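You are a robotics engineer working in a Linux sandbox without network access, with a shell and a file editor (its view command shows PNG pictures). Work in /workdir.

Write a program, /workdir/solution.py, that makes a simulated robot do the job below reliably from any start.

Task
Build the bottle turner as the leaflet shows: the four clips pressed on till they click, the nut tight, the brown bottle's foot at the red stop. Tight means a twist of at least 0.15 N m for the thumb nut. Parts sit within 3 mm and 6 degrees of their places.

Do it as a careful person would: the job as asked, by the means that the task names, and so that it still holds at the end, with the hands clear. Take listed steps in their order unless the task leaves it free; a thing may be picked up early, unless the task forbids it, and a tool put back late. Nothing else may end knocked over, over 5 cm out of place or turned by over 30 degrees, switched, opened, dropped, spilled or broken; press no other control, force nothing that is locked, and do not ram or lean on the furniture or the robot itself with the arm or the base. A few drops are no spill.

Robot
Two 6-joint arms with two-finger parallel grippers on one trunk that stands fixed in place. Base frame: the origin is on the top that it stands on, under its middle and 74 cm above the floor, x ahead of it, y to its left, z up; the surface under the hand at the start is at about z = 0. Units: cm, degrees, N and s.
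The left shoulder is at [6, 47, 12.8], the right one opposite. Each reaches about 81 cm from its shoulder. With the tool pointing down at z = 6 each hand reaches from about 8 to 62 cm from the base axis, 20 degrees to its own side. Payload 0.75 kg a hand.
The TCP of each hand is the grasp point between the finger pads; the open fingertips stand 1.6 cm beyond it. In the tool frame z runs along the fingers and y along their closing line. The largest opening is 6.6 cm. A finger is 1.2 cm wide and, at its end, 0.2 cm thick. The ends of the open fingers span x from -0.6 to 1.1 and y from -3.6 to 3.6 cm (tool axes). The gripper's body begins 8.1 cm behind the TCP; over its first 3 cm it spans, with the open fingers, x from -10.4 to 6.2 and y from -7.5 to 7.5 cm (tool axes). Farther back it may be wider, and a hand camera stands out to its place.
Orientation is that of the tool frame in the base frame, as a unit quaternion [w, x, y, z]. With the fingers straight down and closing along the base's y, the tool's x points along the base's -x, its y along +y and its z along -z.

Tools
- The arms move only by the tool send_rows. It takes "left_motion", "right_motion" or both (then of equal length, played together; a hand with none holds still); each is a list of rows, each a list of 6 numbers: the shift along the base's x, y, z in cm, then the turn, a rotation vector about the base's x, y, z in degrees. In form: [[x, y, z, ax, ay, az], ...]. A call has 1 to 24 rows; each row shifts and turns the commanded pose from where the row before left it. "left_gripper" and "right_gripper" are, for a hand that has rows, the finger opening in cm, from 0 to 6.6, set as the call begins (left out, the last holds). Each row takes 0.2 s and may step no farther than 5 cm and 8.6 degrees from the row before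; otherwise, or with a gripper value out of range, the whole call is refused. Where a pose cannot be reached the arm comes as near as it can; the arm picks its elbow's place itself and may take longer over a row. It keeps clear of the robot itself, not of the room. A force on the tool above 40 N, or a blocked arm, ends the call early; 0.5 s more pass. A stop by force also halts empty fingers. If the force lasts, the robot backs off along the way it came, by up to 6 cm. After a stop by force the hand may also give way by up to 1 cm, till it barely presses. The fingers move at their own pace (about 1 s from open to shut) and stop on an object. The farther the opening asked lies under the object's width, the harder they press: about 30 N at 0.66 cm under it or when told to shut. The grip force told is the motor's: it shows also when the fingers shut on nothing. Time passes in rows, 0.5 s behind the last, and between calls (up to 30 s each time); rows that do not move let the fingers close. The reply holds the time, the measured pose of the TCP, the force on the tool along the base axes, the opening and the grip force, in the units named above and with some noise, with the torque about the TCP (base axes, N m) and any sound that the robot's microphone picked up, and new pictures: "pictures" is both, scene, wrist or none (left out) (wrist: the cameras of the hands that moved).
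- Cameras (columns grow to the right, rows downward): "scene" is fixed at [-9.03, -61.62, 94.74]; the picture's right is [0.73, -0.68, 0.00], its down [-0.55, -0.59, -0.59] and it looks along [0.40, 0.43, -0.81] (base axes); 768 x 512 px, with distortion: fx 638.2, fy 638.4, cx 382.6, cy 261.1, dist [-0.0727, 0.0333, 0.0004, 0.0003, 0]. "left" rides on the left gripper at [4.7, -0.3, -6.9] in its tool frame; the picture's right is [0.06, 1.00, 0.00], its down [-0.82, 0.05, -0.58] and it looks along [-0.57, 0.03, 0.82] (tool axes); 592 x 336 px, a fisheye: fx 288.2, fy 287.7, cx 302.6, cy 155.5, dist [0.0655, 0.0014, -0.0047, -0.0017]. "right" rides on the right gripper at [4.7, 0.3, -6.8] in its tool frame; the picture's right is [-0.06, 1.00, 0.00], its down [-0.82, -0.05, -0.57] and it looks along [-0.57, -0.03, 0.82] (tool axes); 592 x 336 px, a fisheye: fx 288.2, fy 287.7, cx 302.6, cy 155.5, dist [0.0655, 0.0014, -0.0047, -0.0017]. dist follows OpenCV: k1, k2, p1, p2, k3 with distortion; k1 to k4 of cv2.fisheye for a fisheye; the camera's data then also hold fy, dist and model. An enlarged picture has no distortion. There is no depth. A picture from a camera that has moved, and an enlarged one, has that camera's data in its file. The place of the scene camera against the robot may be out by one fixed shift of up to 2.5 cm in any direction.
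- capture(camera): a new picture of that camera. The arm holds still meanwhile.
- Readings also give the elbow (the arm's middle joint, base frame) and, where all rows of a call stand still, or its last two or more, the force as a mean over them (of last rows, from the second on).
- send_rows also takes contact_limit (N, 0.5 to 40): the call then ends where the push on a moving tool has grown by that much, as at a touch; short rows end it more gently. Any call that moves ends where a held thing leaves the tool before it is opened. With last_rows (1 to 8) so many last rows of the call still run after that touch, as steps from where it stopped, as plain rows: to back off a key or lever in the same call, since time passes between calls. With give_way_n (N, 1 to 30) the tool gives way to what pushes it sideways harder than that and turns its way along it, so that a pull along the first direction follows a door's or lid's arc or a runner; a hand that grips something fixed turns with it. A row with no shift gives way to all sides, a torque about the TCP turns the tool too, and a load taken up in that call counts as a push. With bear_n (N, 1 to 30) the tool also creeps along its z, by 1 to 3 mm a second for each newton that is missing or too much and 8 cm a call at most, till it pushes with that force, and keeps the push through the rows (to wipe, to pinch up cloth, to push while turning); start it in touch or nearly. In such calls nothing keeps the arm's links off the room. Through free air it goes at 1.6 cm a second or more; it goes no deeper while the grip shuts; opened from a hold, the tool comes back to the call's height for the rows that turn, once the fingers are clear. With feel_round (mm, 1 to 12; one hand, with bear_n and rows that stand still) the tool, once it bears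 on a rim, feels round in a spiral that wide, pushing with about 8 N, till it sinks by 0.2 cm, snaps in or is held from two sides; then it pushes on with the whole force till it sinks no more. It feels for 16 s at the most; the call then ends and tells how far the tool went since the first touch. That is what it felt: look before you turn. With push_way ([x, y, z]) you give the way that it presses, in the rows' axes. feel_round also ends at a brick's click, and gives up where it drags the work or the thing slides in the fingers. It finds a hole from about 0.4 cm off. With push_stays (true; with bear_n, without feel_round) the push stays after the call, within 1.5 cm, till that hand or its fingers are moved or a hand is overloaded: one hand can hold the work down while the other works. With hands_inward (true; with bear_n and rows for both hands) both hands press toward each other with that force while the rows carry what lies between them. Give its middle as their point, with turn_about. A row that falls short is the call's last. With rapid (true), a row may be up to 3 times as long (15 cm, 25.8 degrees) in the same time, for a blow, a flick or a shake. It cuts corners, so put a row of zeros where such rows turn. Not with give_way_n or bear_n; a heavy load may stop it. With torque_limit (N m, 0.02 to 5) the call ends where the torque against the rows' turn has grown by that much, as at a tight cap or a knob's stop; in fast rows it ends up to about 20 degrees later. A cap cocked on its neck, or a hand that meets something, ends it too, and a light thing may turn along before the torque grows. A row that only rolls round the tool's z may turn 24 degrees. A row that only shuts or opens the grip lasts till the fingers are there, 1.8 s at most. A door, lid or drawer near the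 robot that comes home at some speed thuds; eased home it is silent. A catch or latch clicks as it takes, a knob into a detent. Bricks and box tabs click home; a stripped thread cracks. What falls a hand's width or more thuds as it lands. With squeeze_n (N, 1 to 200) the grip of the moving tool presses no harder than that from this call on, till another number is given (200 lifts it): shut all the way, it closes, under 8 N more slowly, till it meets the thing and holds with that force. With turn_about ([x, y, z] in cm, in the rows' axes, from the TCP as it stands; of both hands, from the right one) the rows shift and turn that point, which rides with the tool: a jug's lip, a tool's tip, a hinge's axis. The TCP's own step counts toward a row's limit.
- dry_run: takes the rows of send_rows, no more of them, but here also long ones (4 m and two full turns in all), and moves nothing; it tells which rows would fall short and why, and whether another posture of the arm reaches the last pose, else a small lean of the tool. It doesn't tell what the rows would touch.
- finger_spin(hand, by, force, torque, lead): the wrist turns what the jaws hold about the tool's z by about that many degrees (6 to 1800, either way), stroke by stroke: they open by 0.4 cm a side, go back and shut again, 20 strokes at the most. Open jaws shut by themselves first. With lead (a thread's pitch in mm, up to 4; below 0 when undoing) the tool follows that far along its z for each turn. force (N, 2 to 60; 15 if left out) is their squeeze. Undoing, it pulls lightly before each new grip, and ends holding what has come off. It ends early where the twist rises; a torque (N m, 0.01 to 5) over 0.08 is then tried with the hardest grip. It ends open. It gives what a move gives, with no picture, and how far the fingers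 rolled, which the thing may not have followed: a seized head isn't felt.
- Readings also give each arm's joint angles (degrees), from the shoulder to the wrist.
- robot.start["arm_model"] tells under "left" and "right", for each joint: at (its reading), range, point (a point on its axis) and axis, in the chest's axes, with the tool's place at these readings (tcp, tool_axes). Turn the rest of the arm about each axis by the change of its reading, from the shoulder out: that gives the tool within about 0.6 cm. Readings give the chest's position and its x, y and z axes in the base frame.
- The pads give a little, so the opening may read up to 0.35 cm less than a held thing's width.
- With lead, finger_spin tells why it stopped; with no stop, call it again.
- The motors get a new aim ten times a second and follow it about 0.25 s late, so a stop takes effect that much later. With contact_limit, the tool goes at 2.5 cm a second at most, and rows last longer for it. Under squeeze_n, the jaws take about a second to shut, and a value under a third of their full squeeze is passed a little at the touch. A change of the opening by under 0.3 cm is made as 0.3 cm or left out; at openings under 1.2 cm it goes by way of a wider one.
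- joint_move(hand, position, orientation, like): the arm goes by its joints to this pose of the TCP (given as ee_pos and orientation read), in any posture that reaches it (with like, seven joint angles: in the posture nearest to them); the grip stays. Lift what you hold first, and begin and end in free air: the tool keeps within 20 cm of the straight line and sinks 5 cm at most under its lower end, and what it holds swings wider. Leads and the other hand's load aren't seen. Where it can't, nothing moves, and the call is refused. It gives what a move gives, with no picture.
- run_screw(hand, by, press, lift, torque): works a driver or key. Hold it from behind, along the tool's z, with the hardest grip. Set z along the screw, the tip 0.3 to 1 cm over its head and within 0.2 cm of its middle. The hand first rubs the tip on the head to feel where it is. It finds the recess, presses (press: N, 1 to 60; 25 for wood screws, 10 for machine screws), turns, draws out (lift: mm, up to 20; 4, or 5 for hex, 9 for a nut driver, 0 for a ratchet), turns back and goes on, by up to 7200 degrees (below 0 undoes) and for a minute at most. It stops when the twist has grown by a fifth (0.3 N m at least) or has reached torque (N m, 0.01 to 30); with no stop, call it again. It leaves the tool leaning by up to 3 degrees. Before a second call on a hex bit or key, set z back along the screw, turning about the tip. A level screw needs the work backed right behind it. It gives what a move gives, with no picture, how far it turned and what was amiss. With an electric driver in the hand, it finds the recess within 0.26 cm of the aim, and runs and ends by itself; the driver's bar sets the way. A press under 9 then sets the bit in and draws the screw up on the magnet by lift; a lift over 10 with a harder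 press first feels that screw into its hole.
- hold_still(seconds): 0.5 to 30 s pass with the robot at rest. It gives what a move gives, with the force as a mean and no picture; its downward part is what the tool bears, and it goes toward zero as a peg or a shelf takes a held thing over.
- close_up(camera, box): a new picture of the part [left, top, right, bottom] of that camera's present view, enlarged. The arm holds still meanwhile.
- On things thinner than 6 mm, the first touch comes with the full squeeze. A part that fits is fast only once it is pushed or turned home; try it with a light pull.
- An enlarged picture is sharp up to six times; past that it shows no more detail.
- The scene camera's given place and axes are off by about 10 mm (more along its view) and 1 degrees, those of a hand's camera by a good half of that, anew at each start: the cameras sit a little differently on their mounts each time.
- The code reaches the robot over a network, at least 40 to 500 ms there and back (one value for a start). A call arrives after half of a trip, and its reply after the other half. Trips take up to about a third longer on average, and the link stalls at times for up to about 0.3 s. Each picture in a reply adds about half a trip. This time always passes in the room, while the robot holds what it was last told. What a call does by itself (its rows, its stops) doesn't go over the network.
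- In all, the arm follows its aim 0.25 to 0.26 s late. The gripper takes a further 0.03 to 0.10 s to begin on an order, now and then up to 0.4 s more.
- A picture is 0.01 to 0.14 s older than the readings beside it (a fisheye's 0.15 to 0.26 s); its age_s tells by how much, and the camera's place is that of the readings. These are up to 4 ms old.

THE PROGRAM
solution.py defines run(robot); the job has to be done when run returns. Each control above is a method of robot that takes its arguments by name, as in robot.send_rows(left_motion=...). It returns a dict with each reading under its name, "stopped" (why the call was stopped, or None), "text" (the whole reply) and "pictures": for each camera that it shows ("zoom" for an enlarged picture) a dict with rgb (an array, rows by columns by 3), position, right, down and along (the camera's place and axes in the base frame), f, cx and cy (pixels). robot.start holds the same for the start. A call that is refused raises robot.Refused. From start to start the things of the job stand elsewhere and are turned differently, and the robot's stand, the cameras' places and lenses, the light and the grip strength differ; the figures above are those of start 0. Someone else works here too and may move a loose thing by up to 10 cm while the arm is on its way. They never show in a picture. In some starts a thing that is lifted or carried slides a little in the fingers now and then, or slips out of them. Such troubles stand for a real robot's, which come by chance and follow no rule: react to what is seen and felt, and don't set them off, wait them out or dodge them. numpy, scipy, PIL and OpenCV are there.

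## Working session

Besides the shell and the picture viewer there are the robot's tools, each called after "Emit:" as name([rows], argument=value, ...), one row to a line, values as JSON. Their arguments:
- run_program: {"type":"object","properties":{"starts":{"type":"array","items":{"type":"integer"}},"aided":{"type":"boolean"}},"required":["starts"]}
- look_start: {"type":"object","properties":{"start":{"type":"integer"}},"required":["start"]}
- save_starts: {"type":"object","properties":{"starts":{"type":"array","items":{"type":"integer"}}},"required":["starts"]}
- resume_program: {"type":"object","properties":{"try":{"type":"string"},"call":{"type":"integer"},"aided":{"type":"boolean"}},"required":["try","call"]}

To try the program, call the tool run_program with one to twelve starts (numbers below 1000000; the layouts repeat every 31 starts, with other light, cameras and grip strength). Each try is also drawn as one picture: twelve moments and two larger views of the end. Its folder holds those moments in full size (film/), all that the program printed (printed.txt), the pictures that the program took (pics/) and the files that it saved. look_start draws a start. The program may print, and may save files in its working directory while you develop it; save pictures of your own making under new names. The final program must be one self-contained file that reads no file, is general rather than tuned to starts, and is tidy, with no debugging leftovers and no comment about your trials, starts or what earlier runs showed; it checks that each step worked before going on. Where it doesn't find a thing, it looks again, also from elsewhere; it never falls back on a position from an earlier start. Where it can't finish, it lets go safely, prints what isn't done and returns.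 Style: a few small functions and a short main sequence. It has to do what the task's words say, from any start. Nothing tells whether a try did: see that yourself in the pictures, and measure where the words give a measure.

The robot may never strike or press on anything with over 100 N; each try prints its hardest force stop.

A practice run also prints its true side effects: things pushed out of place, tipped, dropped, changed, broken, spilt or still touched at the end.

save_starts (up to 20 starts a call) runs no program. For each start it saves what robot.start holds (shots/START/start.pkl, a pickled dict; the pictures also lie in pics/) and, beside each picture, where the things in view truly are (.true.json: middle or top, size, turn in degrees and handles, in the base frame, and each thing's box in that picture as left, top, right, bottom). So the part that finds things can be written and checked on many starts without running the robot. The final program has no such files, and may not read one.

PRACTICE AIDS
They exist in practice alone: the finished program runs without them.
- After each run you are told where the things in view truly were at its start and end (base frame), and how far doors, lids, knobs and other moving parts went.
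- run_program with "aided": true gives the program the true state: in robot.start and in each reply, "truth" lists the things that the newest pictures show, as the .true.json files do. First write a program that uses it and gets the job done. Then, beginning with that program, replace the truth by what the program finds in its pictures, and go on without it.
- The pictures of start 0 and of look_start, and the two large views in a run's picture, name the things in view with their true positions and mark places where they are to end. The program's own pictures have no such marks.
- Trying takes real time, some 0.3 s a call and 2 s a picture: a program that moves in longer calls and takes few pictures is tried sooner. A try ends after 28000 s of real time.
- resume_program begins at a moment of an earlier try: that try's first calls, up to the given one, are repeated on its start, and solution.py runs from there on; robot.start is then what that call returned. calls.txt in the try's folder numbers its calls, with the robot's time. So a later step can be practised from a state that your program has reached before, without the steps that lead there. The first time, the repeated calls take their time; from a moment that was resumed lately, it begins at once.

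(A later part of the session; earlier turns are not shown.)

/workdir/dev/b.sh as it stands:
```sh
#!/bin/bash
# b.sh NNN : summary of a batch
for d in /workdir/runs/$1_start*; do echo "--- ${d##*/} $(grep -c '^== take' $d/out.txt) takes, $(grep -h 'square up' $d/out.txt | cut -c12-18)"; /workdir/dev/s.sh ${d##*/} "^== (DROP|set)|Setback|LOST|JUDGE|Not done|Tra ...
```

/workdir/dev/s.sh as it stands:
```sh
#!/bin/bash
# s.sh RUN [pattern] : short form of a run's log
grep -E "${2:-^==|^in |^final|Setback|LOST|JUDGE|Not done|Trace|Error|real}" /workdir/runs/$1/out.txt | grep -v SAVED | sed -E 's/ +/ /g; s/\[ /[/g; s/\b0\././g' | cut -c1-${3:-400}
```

```bash
cd /workdir && dev/b.sh 076 2>&1 | head -80; grep -h JUDGE runs/076_*/out.txt | head -60; ls runs | tail -12
```

```text
--- 076_start414 13 takes, 
Setback: the clip can't be brought to its place as it is held.
== set down clip [16. -9. .]
Setback: the clip needs another grip.
== set down clip [16. . .]
Not done: dev stop. Still to fit: bottle, hopper, hopper post, hopper arm, thumb nut, catch pan
JUDGE(mm) 15 bott 360,223,-50 y24 t0 !!; post 277,-39,-7 y-5 t0 !!; arm 161,-85,-128 y-13 t0 !!; hopp 355,30,-109 t0 !!; pan 69,-131,-12 y2 t0 !!; 
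--- 076_start420 12 takes, 
== set down clip [16. 27. .]
Not done: dev stop. Still to fit: bottle, hopper, hopper post, hopper arm, thumb nut, catch pan
JUDGE(mm) 15 bott 416,174,-50 y21 t0 !!; post 298,-40,-7 y-10 t0 !!; arm 323,-162,-128 y6 t0 !!; hopp 374,21,-109 t0 !!; pan 78,-173,-12 y-22 t0 !!; 
--- 076_start424 12 takes, 
Setback: the clip can't be brought to its place as it is held.
== set down clip [16. -9. .]
Setback: the clip needs another grip.
Not done: dev stop. Still to fit: bottle, hopper, hopper post, hopper arm, thumb nut, catch pan
JUDGE(mm) 15 bott 436,97,-50 y43 t0 !!; post 300,-125,-7 y-11 t0 !!; arm 299,-196,-128 y-10 t0 !!; hopp 376,-65,-109 t0 !!; pan 60,-202,-12 y-23 t0 !!; 
--- 076_start425 12 takes, 
== set down clip [24. 36. .]
Not done: dev stop. Still to fit: bottle, hopper, hopper post, hopper arm, thumb nut, catch pan
JUDGE(mm) 15 bott 385,148,-50 y-24 t0 !!; post 283,-75,-7 y-7 t0 !!; arm 300,-126,-128 y-11 t0 !!; hopp 360,-9,-109 t0 !!; pan 86,-119,-12 y-1 t0 !!; 
--- 076_start426 13 takes, 
Setback: the clip isn't where it was.
== set down clip [16. 27. .]
Not done: dev stop. Still to fit: bottle, hopper, hopper post, hopper arm, thumb nut, catch pan
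JUDGE(mm) 15 bott 306,216,-50 y4 t0 !!; post 277,53,-7 y6 t0 !!; arm 321,-4,-128 y0 t0 !!; hopp 354,136,-109 t0 !!; pan 177,-25,-12 y32 t0 !!; 
--- 076_start427 12 takes, 
Setback: the clip can't be brought to its place as it is held.
== set down clip [16. -9. .]
Setback: the clip needs another grip.
Not done: dev stop. Still to fit: bottle, hopper, hopper post, hopper arm, thumb nut, catch pan
JUDGE(mm) 15 bott 409,165,-50 y24 t0 !!; post 301,-137,-7 y-11 t0 !!; arm 347,-207,-128 y-21 t0 !!; hopp 378,-76,-109 t0 !!; pan 111,-171,-12 y21 t0 !!; 
--- 076_start428 12 takes, 
== set down clip [16. 27. .]
Not done: dev stop. Still to fit: bottle, hopper, hopper post, hopper arm, thumb nut, catch pan
JUDGE(mm) 15 bott 428,18,-50 y-18 t0 !!; post 215,-209,-7 y-19 t0 !!; arm 289,-289,-128 y-21 t0 !!; hopp 288,-160,-109 t0 !!; pan 9,-267,-12 y34 t0 !!; 
--- 076_start429 12 takes, 
== set down clip [24. 27. .]
Not done: dev stop. Still to fit: bottle, hopper, hopper post, hopper arm, thumb nut, catch pan
JUDGE(mm) 15 bott 323,244,-50 y-22 t0 !!; post 240,-9,-7 y14 t0 !!; arm 311,-60,-128 y-42 t0 !!; hopp 316,85,-109 t0 !!; pan 109,-116,-12 y34 t0 !!; 
JUDGE(mm) 15 bloc -1,-1,0 y0 t0; bloc -0,-0,0 y0 t0; bloc 0,-1,0 y0 t0; bloc -1,-0,0 y0 t0; roll -2,-0,0 y0 t11; roll -1,-1,0 y0 t11; bott 360,223,-50 y24 t0 !!; peg -1,-0,0 t0; post 277,-39,-7 y-5 t0 !!; arm 161,-85,-128 y-13 t0 !!; hopp 355,30,-109 t0 !!; pan 69,-131,-12 y2 t0 !!; clip 0,-1,-0 y0 t0; clip -1,-0,-0 y0 t0; clip -0,-0,-0 y-2 t0
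JUDGE(mm) 15 bloc 1,-1,-0 y1 t0; bloc -0,-1,-0 y1 t0; bloc 1,1,-0 y1 t0; bloc -0,-0,-0 y0 t0; roll 1,-1,-0 y0 t11; roll 1,-1,-0 y0 t11; bott 416,174,-50 y21 t0 !!; peg 0,-1,-0 t0; post 298,-40,-7 y-10 t0 !!; arm 323,-162,-128 y6 t0 !!; hopp 374,21,-109 t0 !!; pan 78,-173,-12 y-22 t0 !!; clip 1,1,-1 y2 t0; clip -0,-0,-1 y1 t0; clip 1,-1,-1 y1 t0
JUDGE(mm) 15 bloc -1,-0,0 y0 t0; bloc -1,1,0 y0 t0; bloc -0,1,0 y0 t0; bloc -0,-0,0 y0 t0; roll -1,-0,0 y-1 t11; roll -1,-0,0 y0 t11; bott 436,97,-50 y43 t0 !!; peg -1,1,0 t0; post 300,-125,-7 y-11 t0 !!; arm 299,-196,-128 y-10 t0 !!; hopp 376,-65,-109 t0 !!; pan 60,-202,-12 y-23 t0 !!; clip -1,-0,-0 y1 t0; clip -0,-0,-0 y-1 t0; clip -0,1,-0 y0 t0
JUDGE(mm) 15 bloc -1,1,0 y0 t0; bloc 0,-0,0 y0 t0; bloc -1,-0,0 y0 t0; bloc 0,-0,0 y0 t0; roll -2,1,0 y0 t11; roll -1,-0,0 y0 t11; bott 385,148,-50 y-24 t0 !!; peg -1,-0,0 t0; post 283,-75,-7 y-7 t0 !!; arm 300,-126,-128 y-11 t0 !!; hopp 360,-9,-109 t0 !!; pan 86,-119,-12 y-1 t0 !!; clip -1,-0,-0 y0 t0; clip 0,-0,-0 y-1 t0; clip 0,-0,-0 y0 t0
JUDGE(mm) 15 bloc -0,-1,-0 y0 t0; bloc -1,0,-0 y0 t0; bloc -0,-0,-0 y0 t0; bloc 0,0,-0 y0 t0; roll -1,0,-0 y0 t11; roll 1,-0,-0 y0 t11; bott 306,216,-50 y4 t0 !!; peg -0,-0,-0 t0; post 277,53,-7 y6 t0 !!; arm 321,-4,-128 y0 t0 !!; hopp 354,136,-109 t0 !!; pan 177,-25,-12 y32 t0 !!; clip 0,0,-1 y-1 t0; clip -0,-0,-1 y0 t0; clip -1,0,-1 y-1 t0
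JUDGE(mm) 15 bloc 0,-0,0 y0 t0; bloc 0,1,0 y0 t0; bloc 0,-1,0 y0 t0; bloc 0,0,0 y0 t0; roll -1,1,0 y0 t11; roll 0,-0,0 y1 t11; bott 409,165,-50 y24 t0 !!; peg 0,-1,0 t0; post 301,-137,-7 y-11 t0 !!; arm 347,-207,-128 y-21 t0 !!; hopp 378,-76,-109 t0 !!; pan 111,-171,-12 y21 t0 !!; clip 0,0,-0 y0 t0; clip 0,1,-0 y1 t0; clip 0,-1,-0 y1 t0
JUDGE(mm) 15 bloc 0,-1,-0 y0 t0; bloc -1,1,-0 y-1 t0; bloc 0,0,-0 y-1 t0; bloc 0,-1,-0 y-1 t0; roll -0,-0,-0 y-1 t11; roll 1,-1,-0 y-1 t11; bott 428,18,-50 y-18 t0 !!; peg 0,0,-0 t0; post 215,-209,-7 y-19 t0 !!; arm 289,-289,-128 y-21 t0 !!; hopp 288,-160,-109 t0 !!; pan 9,-267,-12 y34 t0 !!; clip 0,-1,-1 y0 t0; clip 0,0,-1 y-2 t0; clip 0,-1,-1 y-1 t0
JUDGE(mm) 15 bloc -0,-1,-0 y0 t0; bloc 0,-0,-0 y0 t0; bloc -0,-0,-0 y0 t0; bloc -1,-1,-0 y0 t0; roll 0,0,-0 y0 t11; roll 1,-0,-0 y0 t11; bott 323,244,-50 y-22 t0 !!; peg 1,-0,-0 t0; post 240,-9,-7 y14 t0 !!; arm 311,-60,-128 y-42 t0 !!; hopp 316,85,-109 t0 !!; pan 109,-116,-12 y34 t0 !!; clip -0,-1,-1 y1 t0; clip 0,-0,-1 y0 t0; clip -0,-0,-1 y-1 t0
075_start414
075_start418
075_start420
075_start423
076_start414
076_start420
076_start424
076_start425
076_start426
076_start427
076_start428
076_start429
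```

```bash
cd /workdir && cp solution.py tmp/solution_077.py && rm -rf tmp/src_077 && cp -r src tmp/src_077 && sed -n 1560,1643p solution.py
```

```text
            return hand.glide(hand.pose @ at(-BACK), free=False)
        if not hand.command_known:
            hand.pin_command()
        stroke(hand, axis @ at(0.7), hold, STROKE)
    hand.glide(hand.pose @ at(-BACK), free=False)
    inspect(bench, hand, nut, arm, inv(arm.seat) @ nut.seat)
    raise Setback("the thumb nut isn't tight")


def straighten(bench, arm):
    """The nut drags the arm round as it bites: take the arm by its end and swing it back, a little past square for the play."""
    plan = reach_for(bench, arm, [((0, -7.5, 0.15), turn, 3) for turn in (90, 270)])
    hand, grasp = plan.hand, plan.grasp
    make_way(bench, hand)
    bench.swing(hand, arm.pose @ grasp @ at(-4), width=plan.opening)
    for allowed in (1.5, 2.2, 3, 4):
        pose = locate(bench, hand, arm, np.eye(4), arm.pose)
        skew = heading_of(inv(arm.seat) @ arm.stance)
        if abs(skew) < allowed:
            return
        hand.settle(pose @ grasp, 0.12)
        hand.grip(0)
        hand.glide(pose @ about_z(-skew - 2.5 * np.sign(skew)) @ grasp, 0.15, free=False)
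        hand.grip(plan.opening)
        hand.glide(hand.pose @ at(-4), free=False)
    raise Setback("the hopper arm isn't square to the base")


# ---------------------------------------------------------------- the job


class GiveUp(Exception):
    """A step failed time after time."""


def persist(bench, step, *arguments):
    """Do a step; after a setback lift the hands clear and try again."""
    for attempt in range(10):
        try:
            for hand in bench.hands:
                if attempt and hand.pose[2, 3] < 20:
                    hand.glide(moved(hand.pose, (0, 0, 5)), free=False)
            return step(bench, *arguments)
        except (Setback, bench.robot.Refused) as setback:
            print(f"Setback: {setback}.")
            reason = str(setback)
    raise GiveUp(reason)


def build(bench):
    base = bench.base
    blocks = [persist(bench, mount, BLOCK, base, frame((x, y, 1.2))) for x, y in BLOCK_HOLES]
    persist(bench, mount, PEG, base, frame((-11, -2, 1.2)))
    for y in (0.6, -4.6):
        persist(bench, mount, ROLLER, base, frame((-5, y, 5.4)), line_up)
    for block in reversed(blocks):
        persist(bench, fit_clip, block)
    persist(bench, mount, PAN, base, frame((10, -2, 1.2)))
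    post = persist(bench, mount, POST, base, frame((7.8, 5.5, 1.2)))
    persist(bench, lay_bottle)
    arm = persist(bench, mount, ARM, post, at(12.2))
    persist(bench, tighten, arm)
    persist(bench, straighten, arm)
    persist(bench, mount, HOPPER, arm, frame((0, -7.5, -2)), square_up)


def withdraw(bench, hand):
    """Put down what the hand holds, and park it."""
    if hand.load:
        put_aside(bench, hand)
    park(bench, hand)


def run(robot):
    bench = Bench(robot)
    try:
        persist(bench, survey_base)
        persist(bench, search, list(STOCK))
        build(bench)
    except GiveUp as reason:
        print(f"Not done: {reason}. Still to fit:", ", ".join(thing.kind.name for thing in bench.loose(*STOCK)))
    for hand in bench.hands:
        with suppress(GiveUp):
            persist(bench, withdraw, hand)
```

Emit:
run_program(starts=[430,431,432,433,434,435,436,437,438,439,440,441])

```text
start 430: the program ran to its end; ended at 1298 s after 820 calls; force stops 0; side effects: none; picture: runs/077_start430/film.png
truly, at the start (base frame, cm): turner base middle [34.5, 1.5, 2.3], turned -97.0 degrees; bearing block middle [26.3, 50.1, 2.5], turned -76.0 degrees; bearing block middle [18.7, 26.4, 2.5], turned -108.0 degrees; bearing block middle [35.3, 26.1, 2.5], turned -123.0 degrees; bearing block middle [32.5, 22.3, 2.5], turned -92.0 degrees; roller middle [43.8, 38.8, 2.3], turned -88.0 degrees; roller middle [50.2, 39.1, 2.3], turned -88.0 degrees; small brown bottle middle [46.5, -36.5, 3.7], turned -87.0 degrees; stop peg middle [33.0, -24.7, 4.7], turned 98.0 degrees; hopper post middle [33.9, -31.3, 7.2], turned -82.0 degrees; hopper arm middle [23.4, -33.4, 0.6], turned -151.0 degrees; sand hopper middle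 [34.9, -39.1, 3.7], turned 98.0 degrees; catch pan middle [13.0, -8.2, 1.5], turned -106.0 degrees; bearing clip middle [37.2, 35.3, 0.7], turned -117.0 degrees; bearing clip middle [18.0, 33.3, 0.7], turned -87.0 degrees; bearing clip middle [21.5, 37.4, 0.7], turned -99.0 degrees
truly, at the end (base frame, cm): turner base middle [34.5, 1.5, 2.3], turned -97.0 degrees; bearing block middle [31.6, 15.4, 3.7], turned -97.0 degrees; bearing block middle [34.7, -1.9, 3.7], turned -97.0 degrees; bearing block middle [36.9, 14.7, 3.7], turned -97.0 degrees; bearing block middle [29.5, -1.2, 3.7], turned -97.0 degrees; roller middle [35.9, 6.4, 5.4], turned -97.0 degrees; roller middle [30.5, 7.0, 5.4], turned -97.0 degrees; small brown bottle middle [32.6, 1.8, 8.7], turned -97.0 degrees; stop peg middle [33.9, 12.7, 5.4], turned 163.0 degrees; hopper post middle [38.9, -6.9, 7.9], turned -97.0 degrees; hopper arm middle [35.0, -6.3, 13.3], turned -98.0 degrees; sand hopper middle [31.4, -5.8, 14.5], turned 141.0 degrees; catch pan middle [31.3, -8.1, 2.7], turned -97.0 degrees; bearing clip middle [36.9, 14.7, 6.0], turned 83.0 degrees; bearing clip middle [29.5, -1.2, 6.0], turned -98.0 degrees; bearing clip middle [34.8, -1.9, 6.0], turned 84.0 degrees
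Setback: the hopper arm isn't where it was.

start 431: the program ran to its end; ended at 1573 s after 824 calls; force stops 0; side effects: none; picture: runs/077_start431/film.png
truly, at the start (base frame, cm): turner base middle [37.4, 1.4, 2.3], turned -88.0 degrees; bearing block middle [32.0, 43.1, 2.5], turned -114.0 degrees; bearing block middle [36.0, 35.4, 2.5], turned -80.0 degrees; bearing block middle [29.6, 20.8, 2.5], turned -61.0 degrees; bearing block middle [19.2, 27.7, 2.5], turned -81.0 degrees; roller middle [47.3, 39.8, 2.3], turned -118.0 degrees; roller middle [52.9, 36.8, 2.3], turned -118.0 degrees; small brown bottle middle [55.1, -33.6, 3.7], turned -86.0 degrees; stop peg middle [33.3, -21.5, 4.7], turned 99.0 degrees; hopper post middle [34.3, -28.1, 7.2], turned -81.0 degrees; hopper arm middle [26.1, -28.5, 0.6], turned -173.0 degrees; sand hopper middle [35.5, -35.8, 3.7], turned 99.0 degrees; catch pan middle [17.2, -20.1, 1.5], turned -61.0 degrees; bearing clip middle [20.9, 49.3, 0.7], turned -82.0 degrees; bearing clip middle [26.8, 37.0, 0.7], turned -72.0 degrees; bearing clip middle [25.2, 31.2, 0.7], turned -86.0 degrees
truly, at the end (base frame, cm): turner base middle [37.4, 1.4, 2.3], turned -88.0 degrees; bearing block middle [37.7, 14.8, 3.7], turned -88.0 degrees; bearing block middle [32.4, 14.7, 3.7], turned -89.0 degrees; bearing block middle [38.3, -2.0, 3.8], turned -88.0 degrees; bearing block middle [32.8, -2.1, 3.8], turned -88.0 degrees; roller middle [38.1, 6.6, 5.4], turned 92.0 degrees; roller middle [32.5, 6.3, 5.4], turned 91.0 degrees; small brown bottle middle [35.4, 1.3, 8.6], turned -88.0 degrees; stop peg middle [35.1, 12.3, 5.4], turned 155.0 degrees; hopper post middle [43.1, -6.2, 7.9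], turned -88.0 degrees; hopper arm middle [39.1, -6.3, 13.3], turned -88.0 degrees; sand hopper middle [35.4, -6.5, 14.5], turned 127.0 degrees; catch pan middle [35.8, -8.6, 2.7], turned -88.0 degrees; bearing clip middle [38.4, -1.9, 6.1], turned 92.0 degrees; bearing clip middle [32.4, 14.7, 6.0], turned -89.0 degrees; bearing clip middle [37.7, 14.9, 6.0], turned -87.0 degrees

start 432: the program ran to its end; ended at 1343 s after 861 calls; force stops 0; side effects: none; picture: runs/077_start432/film.png
truly, at the start (base frame, cm): turner base middle [32.8, 3.9, 2.3], turned -104.0 degrees; bearing block middle [18.0, 37.4, 2.5], turned -92.0 degrees; bearing block middle [28.7, 41.4, 2.5], turned -112.0 degrees; bearing block middle [19.2, 31.3, 2.5], turned -93.0 degrees; bearing block middle [41.4, 23.8, 2.5], turned -101.0 degrees; roller middle [40.3, 38.9, 2.3], turned -96.0 degrees; roller middle [46.6, 38.2, 2.3], turned -96.0 degrees; small brown bottle middle [45.6, -33.2, 3.7], turned -113.0 degrees; stop peg middle [33.8, -26.6, 4.7], turned 92.0 degrees; hopper post middle [34.0, -33.2, 7.2], turned -88.0 degrees; hopper arm middle [25.8, -36.1, 0.6], turned -157.0 degrees; sand hopper middle [34.2, -41.0, 3.7], turned 92.0 degrees; catch pan middle [17.5, -22.2, 1.5], turned -65.0 degrees; bearing clip middle [29.1, 45.8, 0.7], turned -103.0 degrees; bearing clip middle [31.0, 29.5, 0.7], turned -106.0 degrees; bearing clip middle [14.6, 26.3, 0.7], turned -109.0 degrees
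truly, at the end (base frame, cm): turner base middle [32.8, 3.9, 2.3], turned -104.0 degrees; bearing block middle [31.6, 18.0, 3.7], turned -104.0 degrees; bearing block middle [32.6, 0.5, 3.8], turned -104.0 degrees; bearing block middle [27.4, 1.7, 3.7], turned -104.0 degrees; bearing block middle [36.7, 16.7, 3.7], turned -104.0 degrees; roller middle [34.8, 8.6, 5.4], turned -104.0 degrees; roller middle [29.5, 9.9, 5.4], turned -104.0 degrees; small brown bottle middle [30.9, 4.5, 8.7], turned -104.0 degrees; stop peg middle [33.6, 15.1, 5.4], turned -177.0 degrees; hopper post middle [36.0, -5.0, 7.9], turned -104.0 degrees; hopper arm middle [32.2, -4.0, 13.3], turned -105.0 degrees; sand hopper middle [28.7, -3.1, 14.5], turned 129.0 degrees; catch pan middle [28.4, -5.2, 2.7], turned -104.0 degrees; bearing clip middle [32.8, 0.4, 6.1], turned 76.0 degrees; bearing clip middle [27.4, 1.7, 6.0], turned -104.0 degrees; bearing clip middle [31.6, 18.0, 6.0], turned -104.0 degrees

start 433: the program ran to its end; ended at 1412 s after 830 calls; force stops 0; side effects: none; picture: runs/077_start433/film.png
truly, at the start (base frame, cm): turner base middle [39.1, 2.5, 2.3], turned -93.0 degrees; bearing block middle [28.3, 44.4, 2.5], turned -80.0 degrees; bearing block middle [24.0, 36.8, 2.5], turned -92.0 degrees; bearing block middle [28.9, 23.2, 2.5], turned -129.0 degrees; bearing block middle [21.7, 17.1, 2.5], turned -85.0 degrees; roller middle [38.3, 35.7, 2.3], turned -98.0 degrees; roller middle [44.6, 34.9, 2.3], turned -98.0 degrees; small brown bottle middle [53.0, -29.7, 3.7], turned -105.0 degrees; stop peg middle [33.7, -22.3, 4.7], turned 99.0 degrees; hopper post middle [34.8, -28.9, 7.2], turned -81.0 degrees; hopper arm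 middle [27.2, -27.9, 0.6], turned 177.0 degrees; sand hopper middle [36.1, -36.6, 3.7], turned 99.0 degrees; catch pan middle [14.9, -20.5, 1.5], turned -55.0 degrees; bearing clip middle [18.8, 43.8, 0.7], turned -54.0 degrees; bearing clip middle [29.0, 33.7, 0.7], turned -71.0 degrees; bearing clip middle [10.4, 29.9, 0.7], turned -124.0 degrees
truly, at the end (base frame, cm): turner base middle [39.1, 2.5, 2.3], turned -93.0 degrees; bearing block middle [35.3, 16.1, 3.7], turned -94.0 degrees; bearing block middle [34.2, -0.7, 3.8], turned -94.0 degrees; bearing block middle [40.6, 15.8, 3.7], turned -93.0 degrees; bearing block middle [39.6, -1.0, 3.8], turned -93.0 degrees; roller middle [40.2, 7.5, 5.4], turned -93.0 degrees; roller middle [34.6, 7.7, 5.4], turned -94.0 degrees; small brown bottle middle [37.1, 2.7, 8.6], turned -93.0 degrees; stop peg middle [37.8, 13.6, 5.4], turned 161.0 degrees; hopper post middle [44.1, -5.6, 7.9], turned -93.0 degrees; hopper arm middle [40.1, -5.4, 13.3], turned -94.0 degrees; sand hopper middle [36.5, -5.1, 14.5], turned 122.0 degrees; catch pan middle [36.6, -7.4, 2.7], turned -93.0 degrees; bearing clip middle [39.8, -1.0, 6.1], turned 86.0 degrees; bearing clip middle [40.6, 15.8, 6.0], turned -94.0 degrees; bearing clip middle [34.1, -0.6, 6.1], turned 87.0 degrees
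Setback: the clip isn't where it was.

start 434: the program ran to its end; ended at 1367 s after 810 calls; force stops 0; side effects: none; picture: runs/077_start434/film.png
truly, at the start (base frame, cm): turner base middle [36.8, -5.2, 2.3], turned -107.0 degrees; bearing block middle [26.9, 39.8, 2.5], turned -71.0 degrees; bearing block middle [30.4, 29.8, 2.5], turned -123.0 degrees; bearing block middle [19.7, 10.0, 2.5], turned -57.0 degrees; bearing block middle [29.7, 16.4, 2.5], turned -88.0 degrees; roller middle [41.4, 29.0, 2.3], turned -85.0 degrees; roller middle [47.7, 29.5, 2.3], turned -85.0 degrees; small brown bottle middle [51.9, -45.1, 3.7], turned -122.0 degrees; stop peg middle [33.6, -28.7, 4.7], turned 99.0 degrees; hopper post middle [34.6, -35.3, 7.2], turned -81.0 degrees; hopper arm middle [26.0, -39.0, 0.6], turned -164.0 degrees; sand hopper middle [35.9, -43.0, 3.7], turned 99.0 degrees; catch pan middle [19.0, -27.0, 1.5], turned -78.0 degrees; bearing clip middle [17.1, 37.3, 0.7], turned -64.0 degrees; bearing clip middle [23.5, 31.6, 0.7], turned -100.0 degrees; bearing clip middle [17.0, 14.8, 0.7], turned -121.0 degrees
truly, at the end (base frame, cm): turner base middle [36.8, -5.2, 2.3], turned -107.0 degrees; bearing block middle [36.2, 8.9, 3.7], turned -107.0 degrees; bearing block middle [41.3, 7.4, 3.7], turned -107.0 degrees; bearing block middle [36.4, -8.7, 3.7], turned -107.0 degrees; bearing block middle [31.3, -7.1, 3.7], turned -107.0 degrees; roller middle [38.9, -0.8, 5.4], turned -107.0 degrees; roller middle [33.7, 0.9, 5.4], turned -107.0 degrees; small brown bottle middle [34.8, -4.8, 8.7], turned -107.0 degrees; stop peg middle [38.1, 5.9, 5.4], turned 135.0 degrees; hopper post middle [39.7, -14.3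, 7.9], turned -107.0 degrees; hopper arm middle [35.9, -13.1, 13.3], turned -108.0 degrees; sand hopper middle [32.5, -12.0, 14.5], turned 153.0 degrees; catch pan middle [32.0, -14.2, 2.7], turned -107.0 degrees; bearing clip middle [36.5, -8.7, 6.0], turned -107.0 degrees; bearing clip middle [31.3, -7.1, 6.0], turned 73.0 degrees; bearing clip middle [41.3, 7.4, 6.0], turned -107.0 degrees

start 435: the program ran to its end; ended at 1295 s after 829 calls; force stops 0; side effects: none; picture: runs/077_start435/film.png
truly, at the start (base frame, cm): turner base middle [30.8, 3.0, 2.3], turned -81.0 degrees; bearing block middle [31.9, 51.1, 2.5], turned -127.0 degrees; bearing block middle [34.5, 27.4, 2.5], turned -111.0 degrees; bearing block middle [18.5, 25.3, 2.5], turned -113.0 degrees; bearing block middle [28.9, 28.1, 2.5], turned -69.0 degrees; roller middle [45.6, 37.3, 2.3], turned -77.0 degrees; roller middle [51.9, 38.8, 2.3], turned -77.0 degrees; small brown bottle middle [47.2, -36.2, 3.7], turned -65.0 degrees; stop peg middle [35.0, -23.8, 4.7], turned 91.0 degrees; hopper post middle [35.2, -30.5, 7.2], turned -89.0 degrees; hopper arm middle [24.4, -35.1, 0.6], turned 168.0 degrees; sand hopper middle [35.3, -38.3, 3.7], turned 91.0 degrees; catch pan middle [16.3, -22.5, 1.5], turned -85.0 degrees; bearing clip middle [19.4, 41.1, 0.7], turned -123.0 degrees; bearing clip middle [28.5, 42.3, 0.7], turned -88.0 degrees; bearing clip middle [12.1, 25.1, 0.7], turned -128.0 degrees
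truly, at the end (base frame, cm): turner base middle [30.8, 3.0, 2.3], turned -81.0 degrees; bearing block middle [26.7, -1.1, 3.8], turned 99.0 degrees; bearing block middle [24.1, 15.5, 3.7], turned -81.0 degrees; bearing block middle [29.3, 16.3, 3.7], turned -81.0 degrees; bearing block middle [31.9, -0.2, 3.7], turned -81.0 degrees; roller middle [30.7, 7.9, 5.4], turned -81.0 degrees; roller middle [25.3, 7.4, 5.4], turned -82.0 degrees; small brown bottle middle [28.7, 2.8, 8.7], turned -81.0 degrees; hopper post middle [37.3, -3.8, 7.9], turned -81.0 degrees; hopper arm middle [33.5, -4.4, 13.3], turned -82.0 degrees; sand hopper middle [29.9, -4.9, 14.5], turned 130.0 degrees; catch pan middle [30.4, -7.1, 2.7], turned -81.0 degrees; bearing clip middle [31.9, -0.2, 6.0], turned -81.0 degrees; bearing clip middle [26.5, -1.1, 6.1], turned -81.0 degrees; bearing clip middle [24.1, 15.5, 6.0], turned -81.0 degrees; thumb nut middle [37.2, -3.9, 15.0], turned -93.0 degrees

start 436: the program ran to its end; ended at 1510 s after 871 calls; force stops 0; side effects: none; picture: runs/077_start436/film.png
truly, at the start (base frame, cm): turner base middle [31.3, 4.1, 2.3], turned -107.0 degrees; bearing block middle [32.6, 48.0, 2.5], turned -78.0 degrees; bearing block middle [17.4, 33.9, 2.5], turned -71.0 degrees; bearing block middle [38.9, 36.6, 2.5], turned -85.0 degrees; bearing block middle [35.1, 29.1, 2.5], turned -96.0 degrees; roller middle [50.4, 37.0, 2.3], turned -90.0 degrees; roller middle [56.8, 37.0, 2.3], turned -90.0 degrees; small brown bottle middle [44.3, -37.5, 3.7], turned -91.0 degrees; stop peg middle [36.5, -27.1, 4.7], turned 84.0 degrees; hopper post middle [35.8, -33.8, 7.2], turned -96.0 degrees; hopper arm middle [13.2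, -23.7, 0.6], turned -152.0 degrees; sand hopper middle [35.0, -41.6, 3.7], turned 84.0 degrees; catch pan middle [23.2, -20.9, 1.5], turned -105.0 degrees; bearing clip middle [31.0, 33.8, 0.7], turned -94.0 degrees; bearing clip middle [12.6, 36.2, 0.7], turned -122.0 degrees; bearing clip middle [36.2, 39.8, 0.7], turned -93.0 degrees
truly, at the end (base frame, cm): turner base middle [31.3, 4.1, 2.3], turned -107.0 degrees; bearing block middle [25.8, 2.3, 3.7], turned -107.0 degrees; bearing block middle [30.9, 0.6, 3.7], turned -107.0 degrees; bearing block middle [35.9, 16.7, 3.7], turned -107.0 degrees; bearing block middle [30.8, 18.3, 3.7], turned -107.0 degrees; roller middle [33.5, 8.8, 5.4], turned -107.0 degrees; roller middle [28.3, 10.2, 5.4], turned -107.0 degrees; small brown bottle middle [29.4, 4.7, 8.7], turned -107.0 degrees; stop peg middle [32.6, 15.2, 5.4], turned 154.0 degrees; hopper post middle [34.1, -5.0, 7.9], turned -107.0 degrees; hopper arm middle [30.4, -3.8, 13.3], turned -108.0 degrees; sand hopper middle [26.9, -2.6, 14.5], turned 135.0 degrees; catch pan middle [26.4, -4.8, 2.7], turned -107.0 degrees; bearing clip middle [35.9, 16.7, 6.0], turned -107.0 degrees; bearing clip middle [31.1, 0.6, 6.1], turned -107.0 degrees; bearing clip middle [25.8, 2.3, 6.0], turned -107.0 degrees

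start 437: the program ran to its end; ended at 1439 s after 821 calls; force stops 0; side effects: none; picture: runs/077_start437/film.png
truly, at the start (base frame, cm): turner base middle [31.5, 2.6, 2.3], turned -102.0 degrees; bearing block middle [30.1, 50.0, 2.5], turned -117.0 degrees; bearing block middle [29.3, 42.6, 2.5], turned -73.0 degrees; bearing block middle [30.5, 24.1, 2.5], turned -90.0 degrees; bearing block middle [29.0, 28.6, 2.5], turned -86.0 degrees; roller middle [41.5, 41.3, 2.3], turned -113.0 degrees; roller middle [47.4, 38.8, 2.3], turned -113.0 degrees; small brown bottle middle [44.1, -35.2, 3.7], turned -82.0 degrees; stop peg middle [34.6, -24.4, 4.7], turned 82.0 degrees; hopper post middle [33.7, -31.0, 7.2], turned -98.0 degrees; hopper arm middle [21.3, -36.8, 0.6], turned -167.0 degrees; sand hopper middle [32.7, -38.7, 3.7], turned 82.0 degrees; catch pan middle [23.7, -22.0, 1.5], turned -84.0 degrees; bearing clip middle [14.7, 33.6, 0.7], turned -108.0 degrees; bearing clip middle [29.3, 32.8, 0.7], turned -118.0 degrees; bearing clip middle [24.2, 37.7, 0.7], turned -93.0 degrees
truly, at the end (base frame, cm): turner base middle [31.5, 2.6, 2.3], turned -102.0 degrees; bearing block middle [29.8, 16.7, 3.7], turned -102.0 degrees; bearing block middle [34.9, 15.6, 3.7], turned -102.0 degrees; bearing block middle [26.3, 0.2, 3.7], turned -102.0 degrees; bearing block middle [31.5, -0.9, 3.7], turned -102.0 degrees; roller middle [33.3, 7.4, 5.4], turned 78.0 degrees; roller middle [28.0, 8.4, 5.4], turned 78.0 degrees; small brown bottle middle [29.6, 3.2, 8.7], turned -102.0 degrees; stop peg middle [31.9, 13.8, 5.4], turned 164.0 degrees; hopper post middle [35.2, -6.2, 7.9], turned -102.0 degrees; hopper arm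 middle [31.3, -5.3, 13.3], turned -103.0 degrees; sand hopper middle [27.8, -4.5, 14.5], turned 128.0 degrees; catch pan middle [27.5, -6.7, 2.7], turned -102.0 degrees; bearing clip middle [31.5, -0.9, 6.0], turned 78.0 degrees; bearing clip middle [34.9, 15.6, 6.0], turned -101.0 degrees; bearing clip middle [26.3, 0.2, 6.0], turned -101.0 degrees

start 438: the program ran to its end; ended at 1477 s after 822 calls; force stops 0; side effects: none; picture: runs/077_start438/film.png
truly, at the start (base frame, cm): turner base middle [33.3, 2.6, 2.3], turned -80.0 degrees; bearing block middle [32.4, 47.2, 2.5], turned -61.0 degrees; bearing block middle [35.7, 29.1, 2.5], turned -111.0 degrees; bearing block middle [33.1, 38.2, 2.5], turned -70.0 degrees; bearing block middle [30.2, 30.9, 2.5], turned -106.0 degrees; roller middle [46.6, 36.5, 2.3], turned -64.0 degrees; roller middle [52.3, 39.2, 2.3], turned -64.0 degrees; small brown bottle middle [46.0, -37.2, 3.7], turned -82.0 degrees; stop peg middle [35.9, -19.5, 4.7], turned 79.0 degrees; hopper post middle [34.6, -26.1, 7.2], turned -101.0 degrees; hopper arm middle [13.0, -30.1, 0.6], turned 177.0 degrees; sand hopper middle [33.2, -33.7, 3.7], turned 79.0 degrees; catch pan middle [13.8, -14.9, 1.5], turned -119.0 degrees; bearing clip middle [17.8, 45.3, 0.7], turned -61.0 degrees; bearing clip middle [24.8, 38.3, 0.7], turned -77.0 degrees; bearing clip middle [11.2, 26.5, 0.7], turned -108.0 degrees
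truly, at the end (base frame, cm): turner base middle [33.3, 2.6, 2.3], turned -80.0 degrees; bearing block middle [29.3, -1.5, 3.7], turned -80.0 degrees; bearing block middle [31.7, 15.9, 3.7], turned -80.0 degrees; bearing block middle [34.6, -0.6, 3.7], turned -80.0 degrees; bearing block middle [26.5, 15.0, 3.7], turned -81.0 degrees; roller middle [33.2, 7.6, 5.4], turned -80.0 degrees; roller middle [27.8, 6.7, 5.4], turned -81.0 degrees; small brown bottle middle [31.4, 2.2, 8.7], turned -80.0 degrees; stop peg middle [29.5, 13.1, 5.4], turned -180.0 degrees; hopper post middle [40.0, -4.1, 7.9], turned -80.0 degrees; hopper arm middle [36.1, -4.8, 13.3], turned -81.0 degrees; sand hopper middle [32.5, -5.3, 14.5], turned 117.0 degrees; catch pan middle [33.1, -7.5, 2.7], turned -80.0 degrees; bearing clip middle [34.6, -0.6, 6.0], turned -81.0 degrees; bearing clip middle [29.2, -1.5, 6.0], turned -80.0 degrees; bearing clip middle [26.5, 15.0, 6.0], turned -81.0 degrees

start 439: the program ran to its end; ended at 1682 s after 909 calls; force stops 0; side effects: none; picture: runs/077_start439/film.png
truly, at the start (base frame, cm): turner base middle [37.9, -6.2, 2.3], turned -96.0 degrees; bearing block middle [29.6, 40.1, 2.5], turned -113.0 degrees; bearing block middle [19.5, 29.2, 2.5], turned -50.0 degrees; bearing block middle [17.5, 16.9, 2.5], turned -124.0 degrees; bearing block middle [23.8, 12.3, 2.5], turned -57.0 degrees; roller middle [48.0, 29.3, 2.3], turned -111.0 degrees; roller middle [54.0, 27.0, 2.3], turned -111.0 degrees; small brown bottle middle [47.6, -44.2, 3.7], turned -112.0 degrees; stop peg middle [33.1, -31.7, 4.7], turned 101.0 degrees; hopper post middle [34.4, -38.2, 7.2], turned -79.0 degrees; hopper arm middle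 [11.7, -30.9, 0.6], turned 160.0 degrees; sand hopper middle [35.9, -45.9, 3.7], turned 101.0 degrees; catch pan middle [22.4, -31.3, 1.5], turned -57.0 degrees; bearing clip middle [15.5, 38.6, 0.7], turned -98.0 degrees; bearing clip middle [34.3, 17.3, 0.7], turned -53.0 degrees; bearing clip middle [26.5, 21.1, 0.7], turned -127.0 degrees
truly, at the end (base frame, cm): turner base middle [37.9, -6.2, 2.3], turned -96.0 degrees; bearing block middle [39.9, 7.1, 3.7], turned -95.0 degrees; bearing block middle [34.7, 7.7, 3.7], turned -96.0 degrees; bearing block middle [32.9, -9.1, 3.7], turned -96.0 degrees; bearing block middle [38.3, -9.6, 3.8], turned -96.0 degrees; roller middle [33.7, -0.5, 5.4], turned 84.0 degrees; roller middle [39.2, -1.2, 5.4], turned 85.0 degrees; small brown bottle middle [36.0, -6.0, 8.6], turned -95.0 degrees; stop peg middle [37.1, 5.0, 5.4], turned 143.0 degrees; hopper post middle [42.5, -14.5, 7.9], turned -96.0 degrees; hopper arm middle [38.6, -14.1, 13.3], turned -97.0 degrees; sand hopper middle [35.0, -13.6, 14.5], turned -177.0 degrees; catch pan middle [34.9, -15.9, 2.7], turned -96.0 degrees; bearing clip middle [38.4, -9.6, 6.1], turned 84.0 degrees; bearing clip middle [34.7, 7.7, 6.0], turned -95.0 degrees; bearing clip middle [32.8, -9.1, 6.0], turned -95.0 degrees
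Setback: the hopper didn't stay in its place.

start 440: the program ran to its end; ended at 1413 s after 826 calls; force stops 0; side effects: none; picture: runs/077_start440/film.png
truly, at the start (base frame, cm): turner base middle [36.5, -2.6, 2.3], turned -84.0 degrees; bearing block middle [29.9, 33.8, 2.5], turned -126.0 degrees; bearing block middle [34.1, 28.0, 2.5], turned -79.0 degrees; bearing block middle [18.0, 21.6, 2.5], turned -72.0 degrees; bearing block middle [31.9, 19.3, 2.5], turned -111.0 degrees; roller middle [43.4, 29.4, 2.3], turned -106.0 degrees; roller middle [49.5, 27.7, 2.3], turned -106.0 degrees; small brown bottle middle [44.1, -32.9, 3.7], turned -95.0 degrees; stop peg middle [33.2, -31.2, 4.7], turned 91.0 degrees; hopper post middle [33.2, -37.9, 7.2], turned -89.0 degrees; hopper arm middle [17.6, -33.7, 0.6], turned 150.0 degrees; sand hopper middle [33.3, -45.7, 3.7], turned 91.0 degrees; catch pan middle [20.0, -21.3, 1.5], turned -128.0 degrees; bearing clip middle [16.3, 33.6, 0.7], turned -128.0 degrees; bearing clip middle [20.7, 29.1, 0.7], turned -70.0 degrees; bearing clip middle [27.4, 27.9, 0.7], turned -99.0 degrees
truly, at the end (base frame, cm): turner base middle [36.5, -2.6, 2.3], turned -84.0 degrees; bearing block middle [30.5, 10.3, 3.7], turned -84.0 degrees; bearing block middle [37.6, -5.9, 3.8], turned -84.0 degrees; bearing block middle [35.7, 10.8, 3.7], turned -83.0 degrees; bearing block middle [32.3, -6.5, 3.7], turned -84.0 degrees; roller middle [36.7, 2.5, 5.4], turned -83.0 degrees; roller middle [31.3, 1.8, 5.4], turned -84.0 degrees; small brown bottle middle [34.6, -2.7, 8.7], turned -83.0 degrees; stop peg middle [33.4, 8.1, 5.4], turned 142.0 degrees; hopper post middle [42.7, -9.8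, 7.9], turned -84.0 degrees; hopper arm middle [38.8, -10.2, 13.3], turned -84.0 degrees; sand hopper middle [35.2, -10.6, 14.5], turned 136.0 degrees; catch pan middle [35.6, -12.7, 2.7], turned -84.0 degrees; bearing clip middle [37.7, -5.8, 6.1], turned 96.0 degrees; bearing clip middle [32.3, -6.5, 6.0], turned 97.0 degrees; bearing clip middle [30.5, 10.3, 6.0], turned -84.0 degrees
Setback: the clip isn't where it was.

start 441: the program ran to its end; ended at 1567 s after 891 calls; force stops 0; side effects: none; picture: runs/077_start441/film.png
truly, at the start (base frame, cm): turner base middle [34.5, -5.3, 2.3], turned -80.0 degrees; bearing block middle [19.1, 25.2, 2.5], turned -96.0 degrees; bearing block middle [31.8, 20.4, 2.5], turned -94.0 degrees; bearing block middle [35.4, 28.2, 2.5], turned -61.0 degrees; bearing block middle [31.7, 14.4, 2.5], turned -98.0 degrees; roller middle [45.5, 27.8, 2.3], turned -97.0 degrees; roller middle [51.9, 27.1, 2.3], turned -97.0 degrees; small brown bottle middle [46.0, -43.7, 3.7], turned -88.0 degrees; stop peg middle [35.9, -30.9, 4.7], turned 82.0 degrees; hopper post middle [35.0, -37.6, 7.2], turned -98.0 degrees; hopper arm middle [26.1, -47.3, 0.6], turned -174.0 degrees; sand hopper middle [33.9, -45.3, 3.7], turned 82.0 degrees; catch pan middle [15.3, -21.8, 1.5], turned -66.0 degrees; bearing clip middle [14.8, 35.8, 0.7], turned -118.0 degrees; bearing clip middle [12.4, 26.4, 0.7], turned -79.0 degrees; bearing clip middle [29.6, 24.5, 0.7], turned -61.0 degrees
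truly, at the end (base frame, cm): turner base middle [34.5, -5.3, 2.3], turned -80.0 degrees; bearing block middle [32.8, 8.0, 3.7], turned -79.0 degrees; bearing block middle [27.6, 7.0, 3.7], turned -80.0 degrees; bearing block middle [35.8, -8.5, 3.8], turned -80.0 degrees; bearing block middle [30.6, -9.5, 3.7], turned -80.0 degrees; roller middle [34.4, -0.2, 5.4], turned -79.0 degrees; roller middle [29.0, -1.2, 5.4], turned -80.0 degrees; small brown bottle middle [32.6, -5.6, 8.6], turned -79.0 degrees; stop peg middle [30.6, 5.2, 5.4], turned 161.0 degrees; hopper post middle [41.3, -12.0, 7.9], turned -80.0 degrees; hopper arm middle [37.4, -12.7, 13.3], turned -81.0 degrees; sand hopper middle [33.8, -13.3, 14.5], turned 123.0 degrees; catch pan middle [34.4, -15.6, 2.7], turned -80.0 degrees; bearing clip middle [36.0, -8.5, 6.1], turned -79.0 degrees; bearing clip middle [30.5, -9.5, 6.0], turned 100.0 degrees; bearing clip middle [27.6, 7.0, 6.0], turned -80.0 degrees
Setback: the clip isn't where it was.
```

```bash
cd /workdir && cat dev/ends.py && head -3 tmp/end073.txt && ls runs/077_start430 && ls runs/077_start430/film
```

```text
import sys,numpy as np
H=[(3.4,.6),(3.4,-4.6),(-13.4,.6),(-13.4,-4.6)]
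NOM={'peg':[(-11,-2,5.4)],'bloc':[(x,y,3.7) for x,y in H],'roll':[(-5,.6,5.4),(-5,-4.6,5.4)],'clip':[(x,y,6.05) for x,y in H],'post':[(7.8,5.5,7.9)],'pan':[(10,-2,2.7)],'bott':[(-.05,-2,8.65)],'arm':[(7.8,1.65,13.4)],'hopp':[(7.8,-2,14.6)]}
for line in open(sys.argv[1]):
    s,rest=line.split(' ',1); T=[(p.split()[0],np.array(p.split()[1:],float)) for p in rest.split(';')]; b=T[0][1]
    def offs(dx,dy,da):
        a=np.radians(b[3]+da); R=np.array([[np.cos(a),np.sin(a),0],[-np.sin(a),np.cos(a),0],[0,0,1]])
        return [(n,min((R@(v[:3]-[b[0]+dx,b[1]+dy,0])-m for m in NOM[n]),key=np.linalg.norm),(v[3]-b[3]-da+90)%180-90) for n,v in T[1:]]
    # the base's pose is given rounded: refine it within the rounding on the parts that sit fast in it
    best=min(((dx,dy,da) for dx in np.linspace(-.05,.05,5) for dy in np.linspace(-.05,.05,5) for da in np.linspace(-.5,.5,11)),key=lambda k:sum(d[:2]@d[:2] for n,d,_ in offs(*k) if n in('peg','pan','post','bloc')))
    O=offs(*best); worst={}
    for n,d,a in O: worst[n]=max(worst.get(n,0),np.linalg.norm(d)*10)
    P=dict(T); hd=[d for n,d,_ in O if n=='hopp'][0]
    print(s,' '.join('%s %.1f'%kv for kv in worst.items()),'| turn %.1f'%max(abs(a) for n,d,a in O if n not in('peg','hopp')),'| bottle-peg','%.2f'%np.linalg.norm(P['bott'][:2]-P['peg'][:2]) if 'peg' in P else '-', '| hopp',(hd*10).round(1))
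    if len(sys.argv)>2: print('    ',' '.join('%s%s'%(n,(d*10).round(1).tolist()) for n,d,_ in O if n in sys.argv[2:]))
412 base 30.9 7.3 2.3 -78; bloc 23.5 19.4 3.7 -78; bloc 28.6 20.5 3.7 -77; bloc 32.3 4.1 3.8 -78; bloc 27.0 3.0 3.7 -78; roll 30.6 12.2 5.4 -77; roll 25.2 11.1 5.4 -78; bott 29.0 6.8 8.7 -77; peg 26.6 17.6 5.4 0; post 37.8 0.8 7.9 -78; arm 33.9 0.0 13.3 -79; hopp 30.4 -0.7 14.5 0; pan 31.0 -3.0 2.7 -78; clip 27.0 3.0 6.0 -78; clip 32.4 4.2 6.1 -79; clip 28.6 20.5 6.0 -78
413 base 31.4 7.9 2.3 -97; bloc 26.3 5.1 3.7 -97; bloc 33.7 21.2 3.7 -97; bloc 28.5 21.8 3.7 -97; bloc 31.6 4.5 3.8 -97; roll 32.7 12.7 5.4 -97; roll 27.3 13.3 5.4 -97; bott 29.4 8.2 8.7 -97; peg 30.7 19.1 5.4 0; post 35.8 -0.5 7.9 -97; arm 31.9 0.0 13.4 -98; hopp 28.3 0.5 14.5 0; pan 28.2 -1.7 2.7 -97; clip 31.8 4.5 6.1 83; clip 33.7 21.2 6.0 -99; clip 26.3 5.1 6.0 -97
414 base 32.4 -8.8 2.3 -86; bloc 26.8 4.3 3.7 -86; bloc 28.0 -12.5 3.7 -86; bloc 32.0 4.6 3.7 -85; bloc 33.3 -12.1 3.8 -86; roll 32.8 -3.6 5.4 -85; roll 27.3 -4.2 5.4 94; bott 30.5 -9.0 8.7 -85; peg 29.6 2.1 5.4 0; post 38.4 -16.1 7.9 -86; arm 34.5 -16.4 13.4 -87; hopp 30.9 -16.6 14.5 0; pan 31.2 -18.8 2.7 -86; clip 32.0 4.6 6.0 95; clip 28.0 -12.5 6.0 95; clip 33.5 -12.1 6.1 95
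calls.txt
film
film.png
pics
printed.txt
solution.py
00_0s.png
01_41s.png
02_99s.png
03_143s.png
04_207s.png
05_300s.png
06_461s.png
07_635s.png
08_828s.png
09_974s.png
10_1140s.png
11_1298s.png
```

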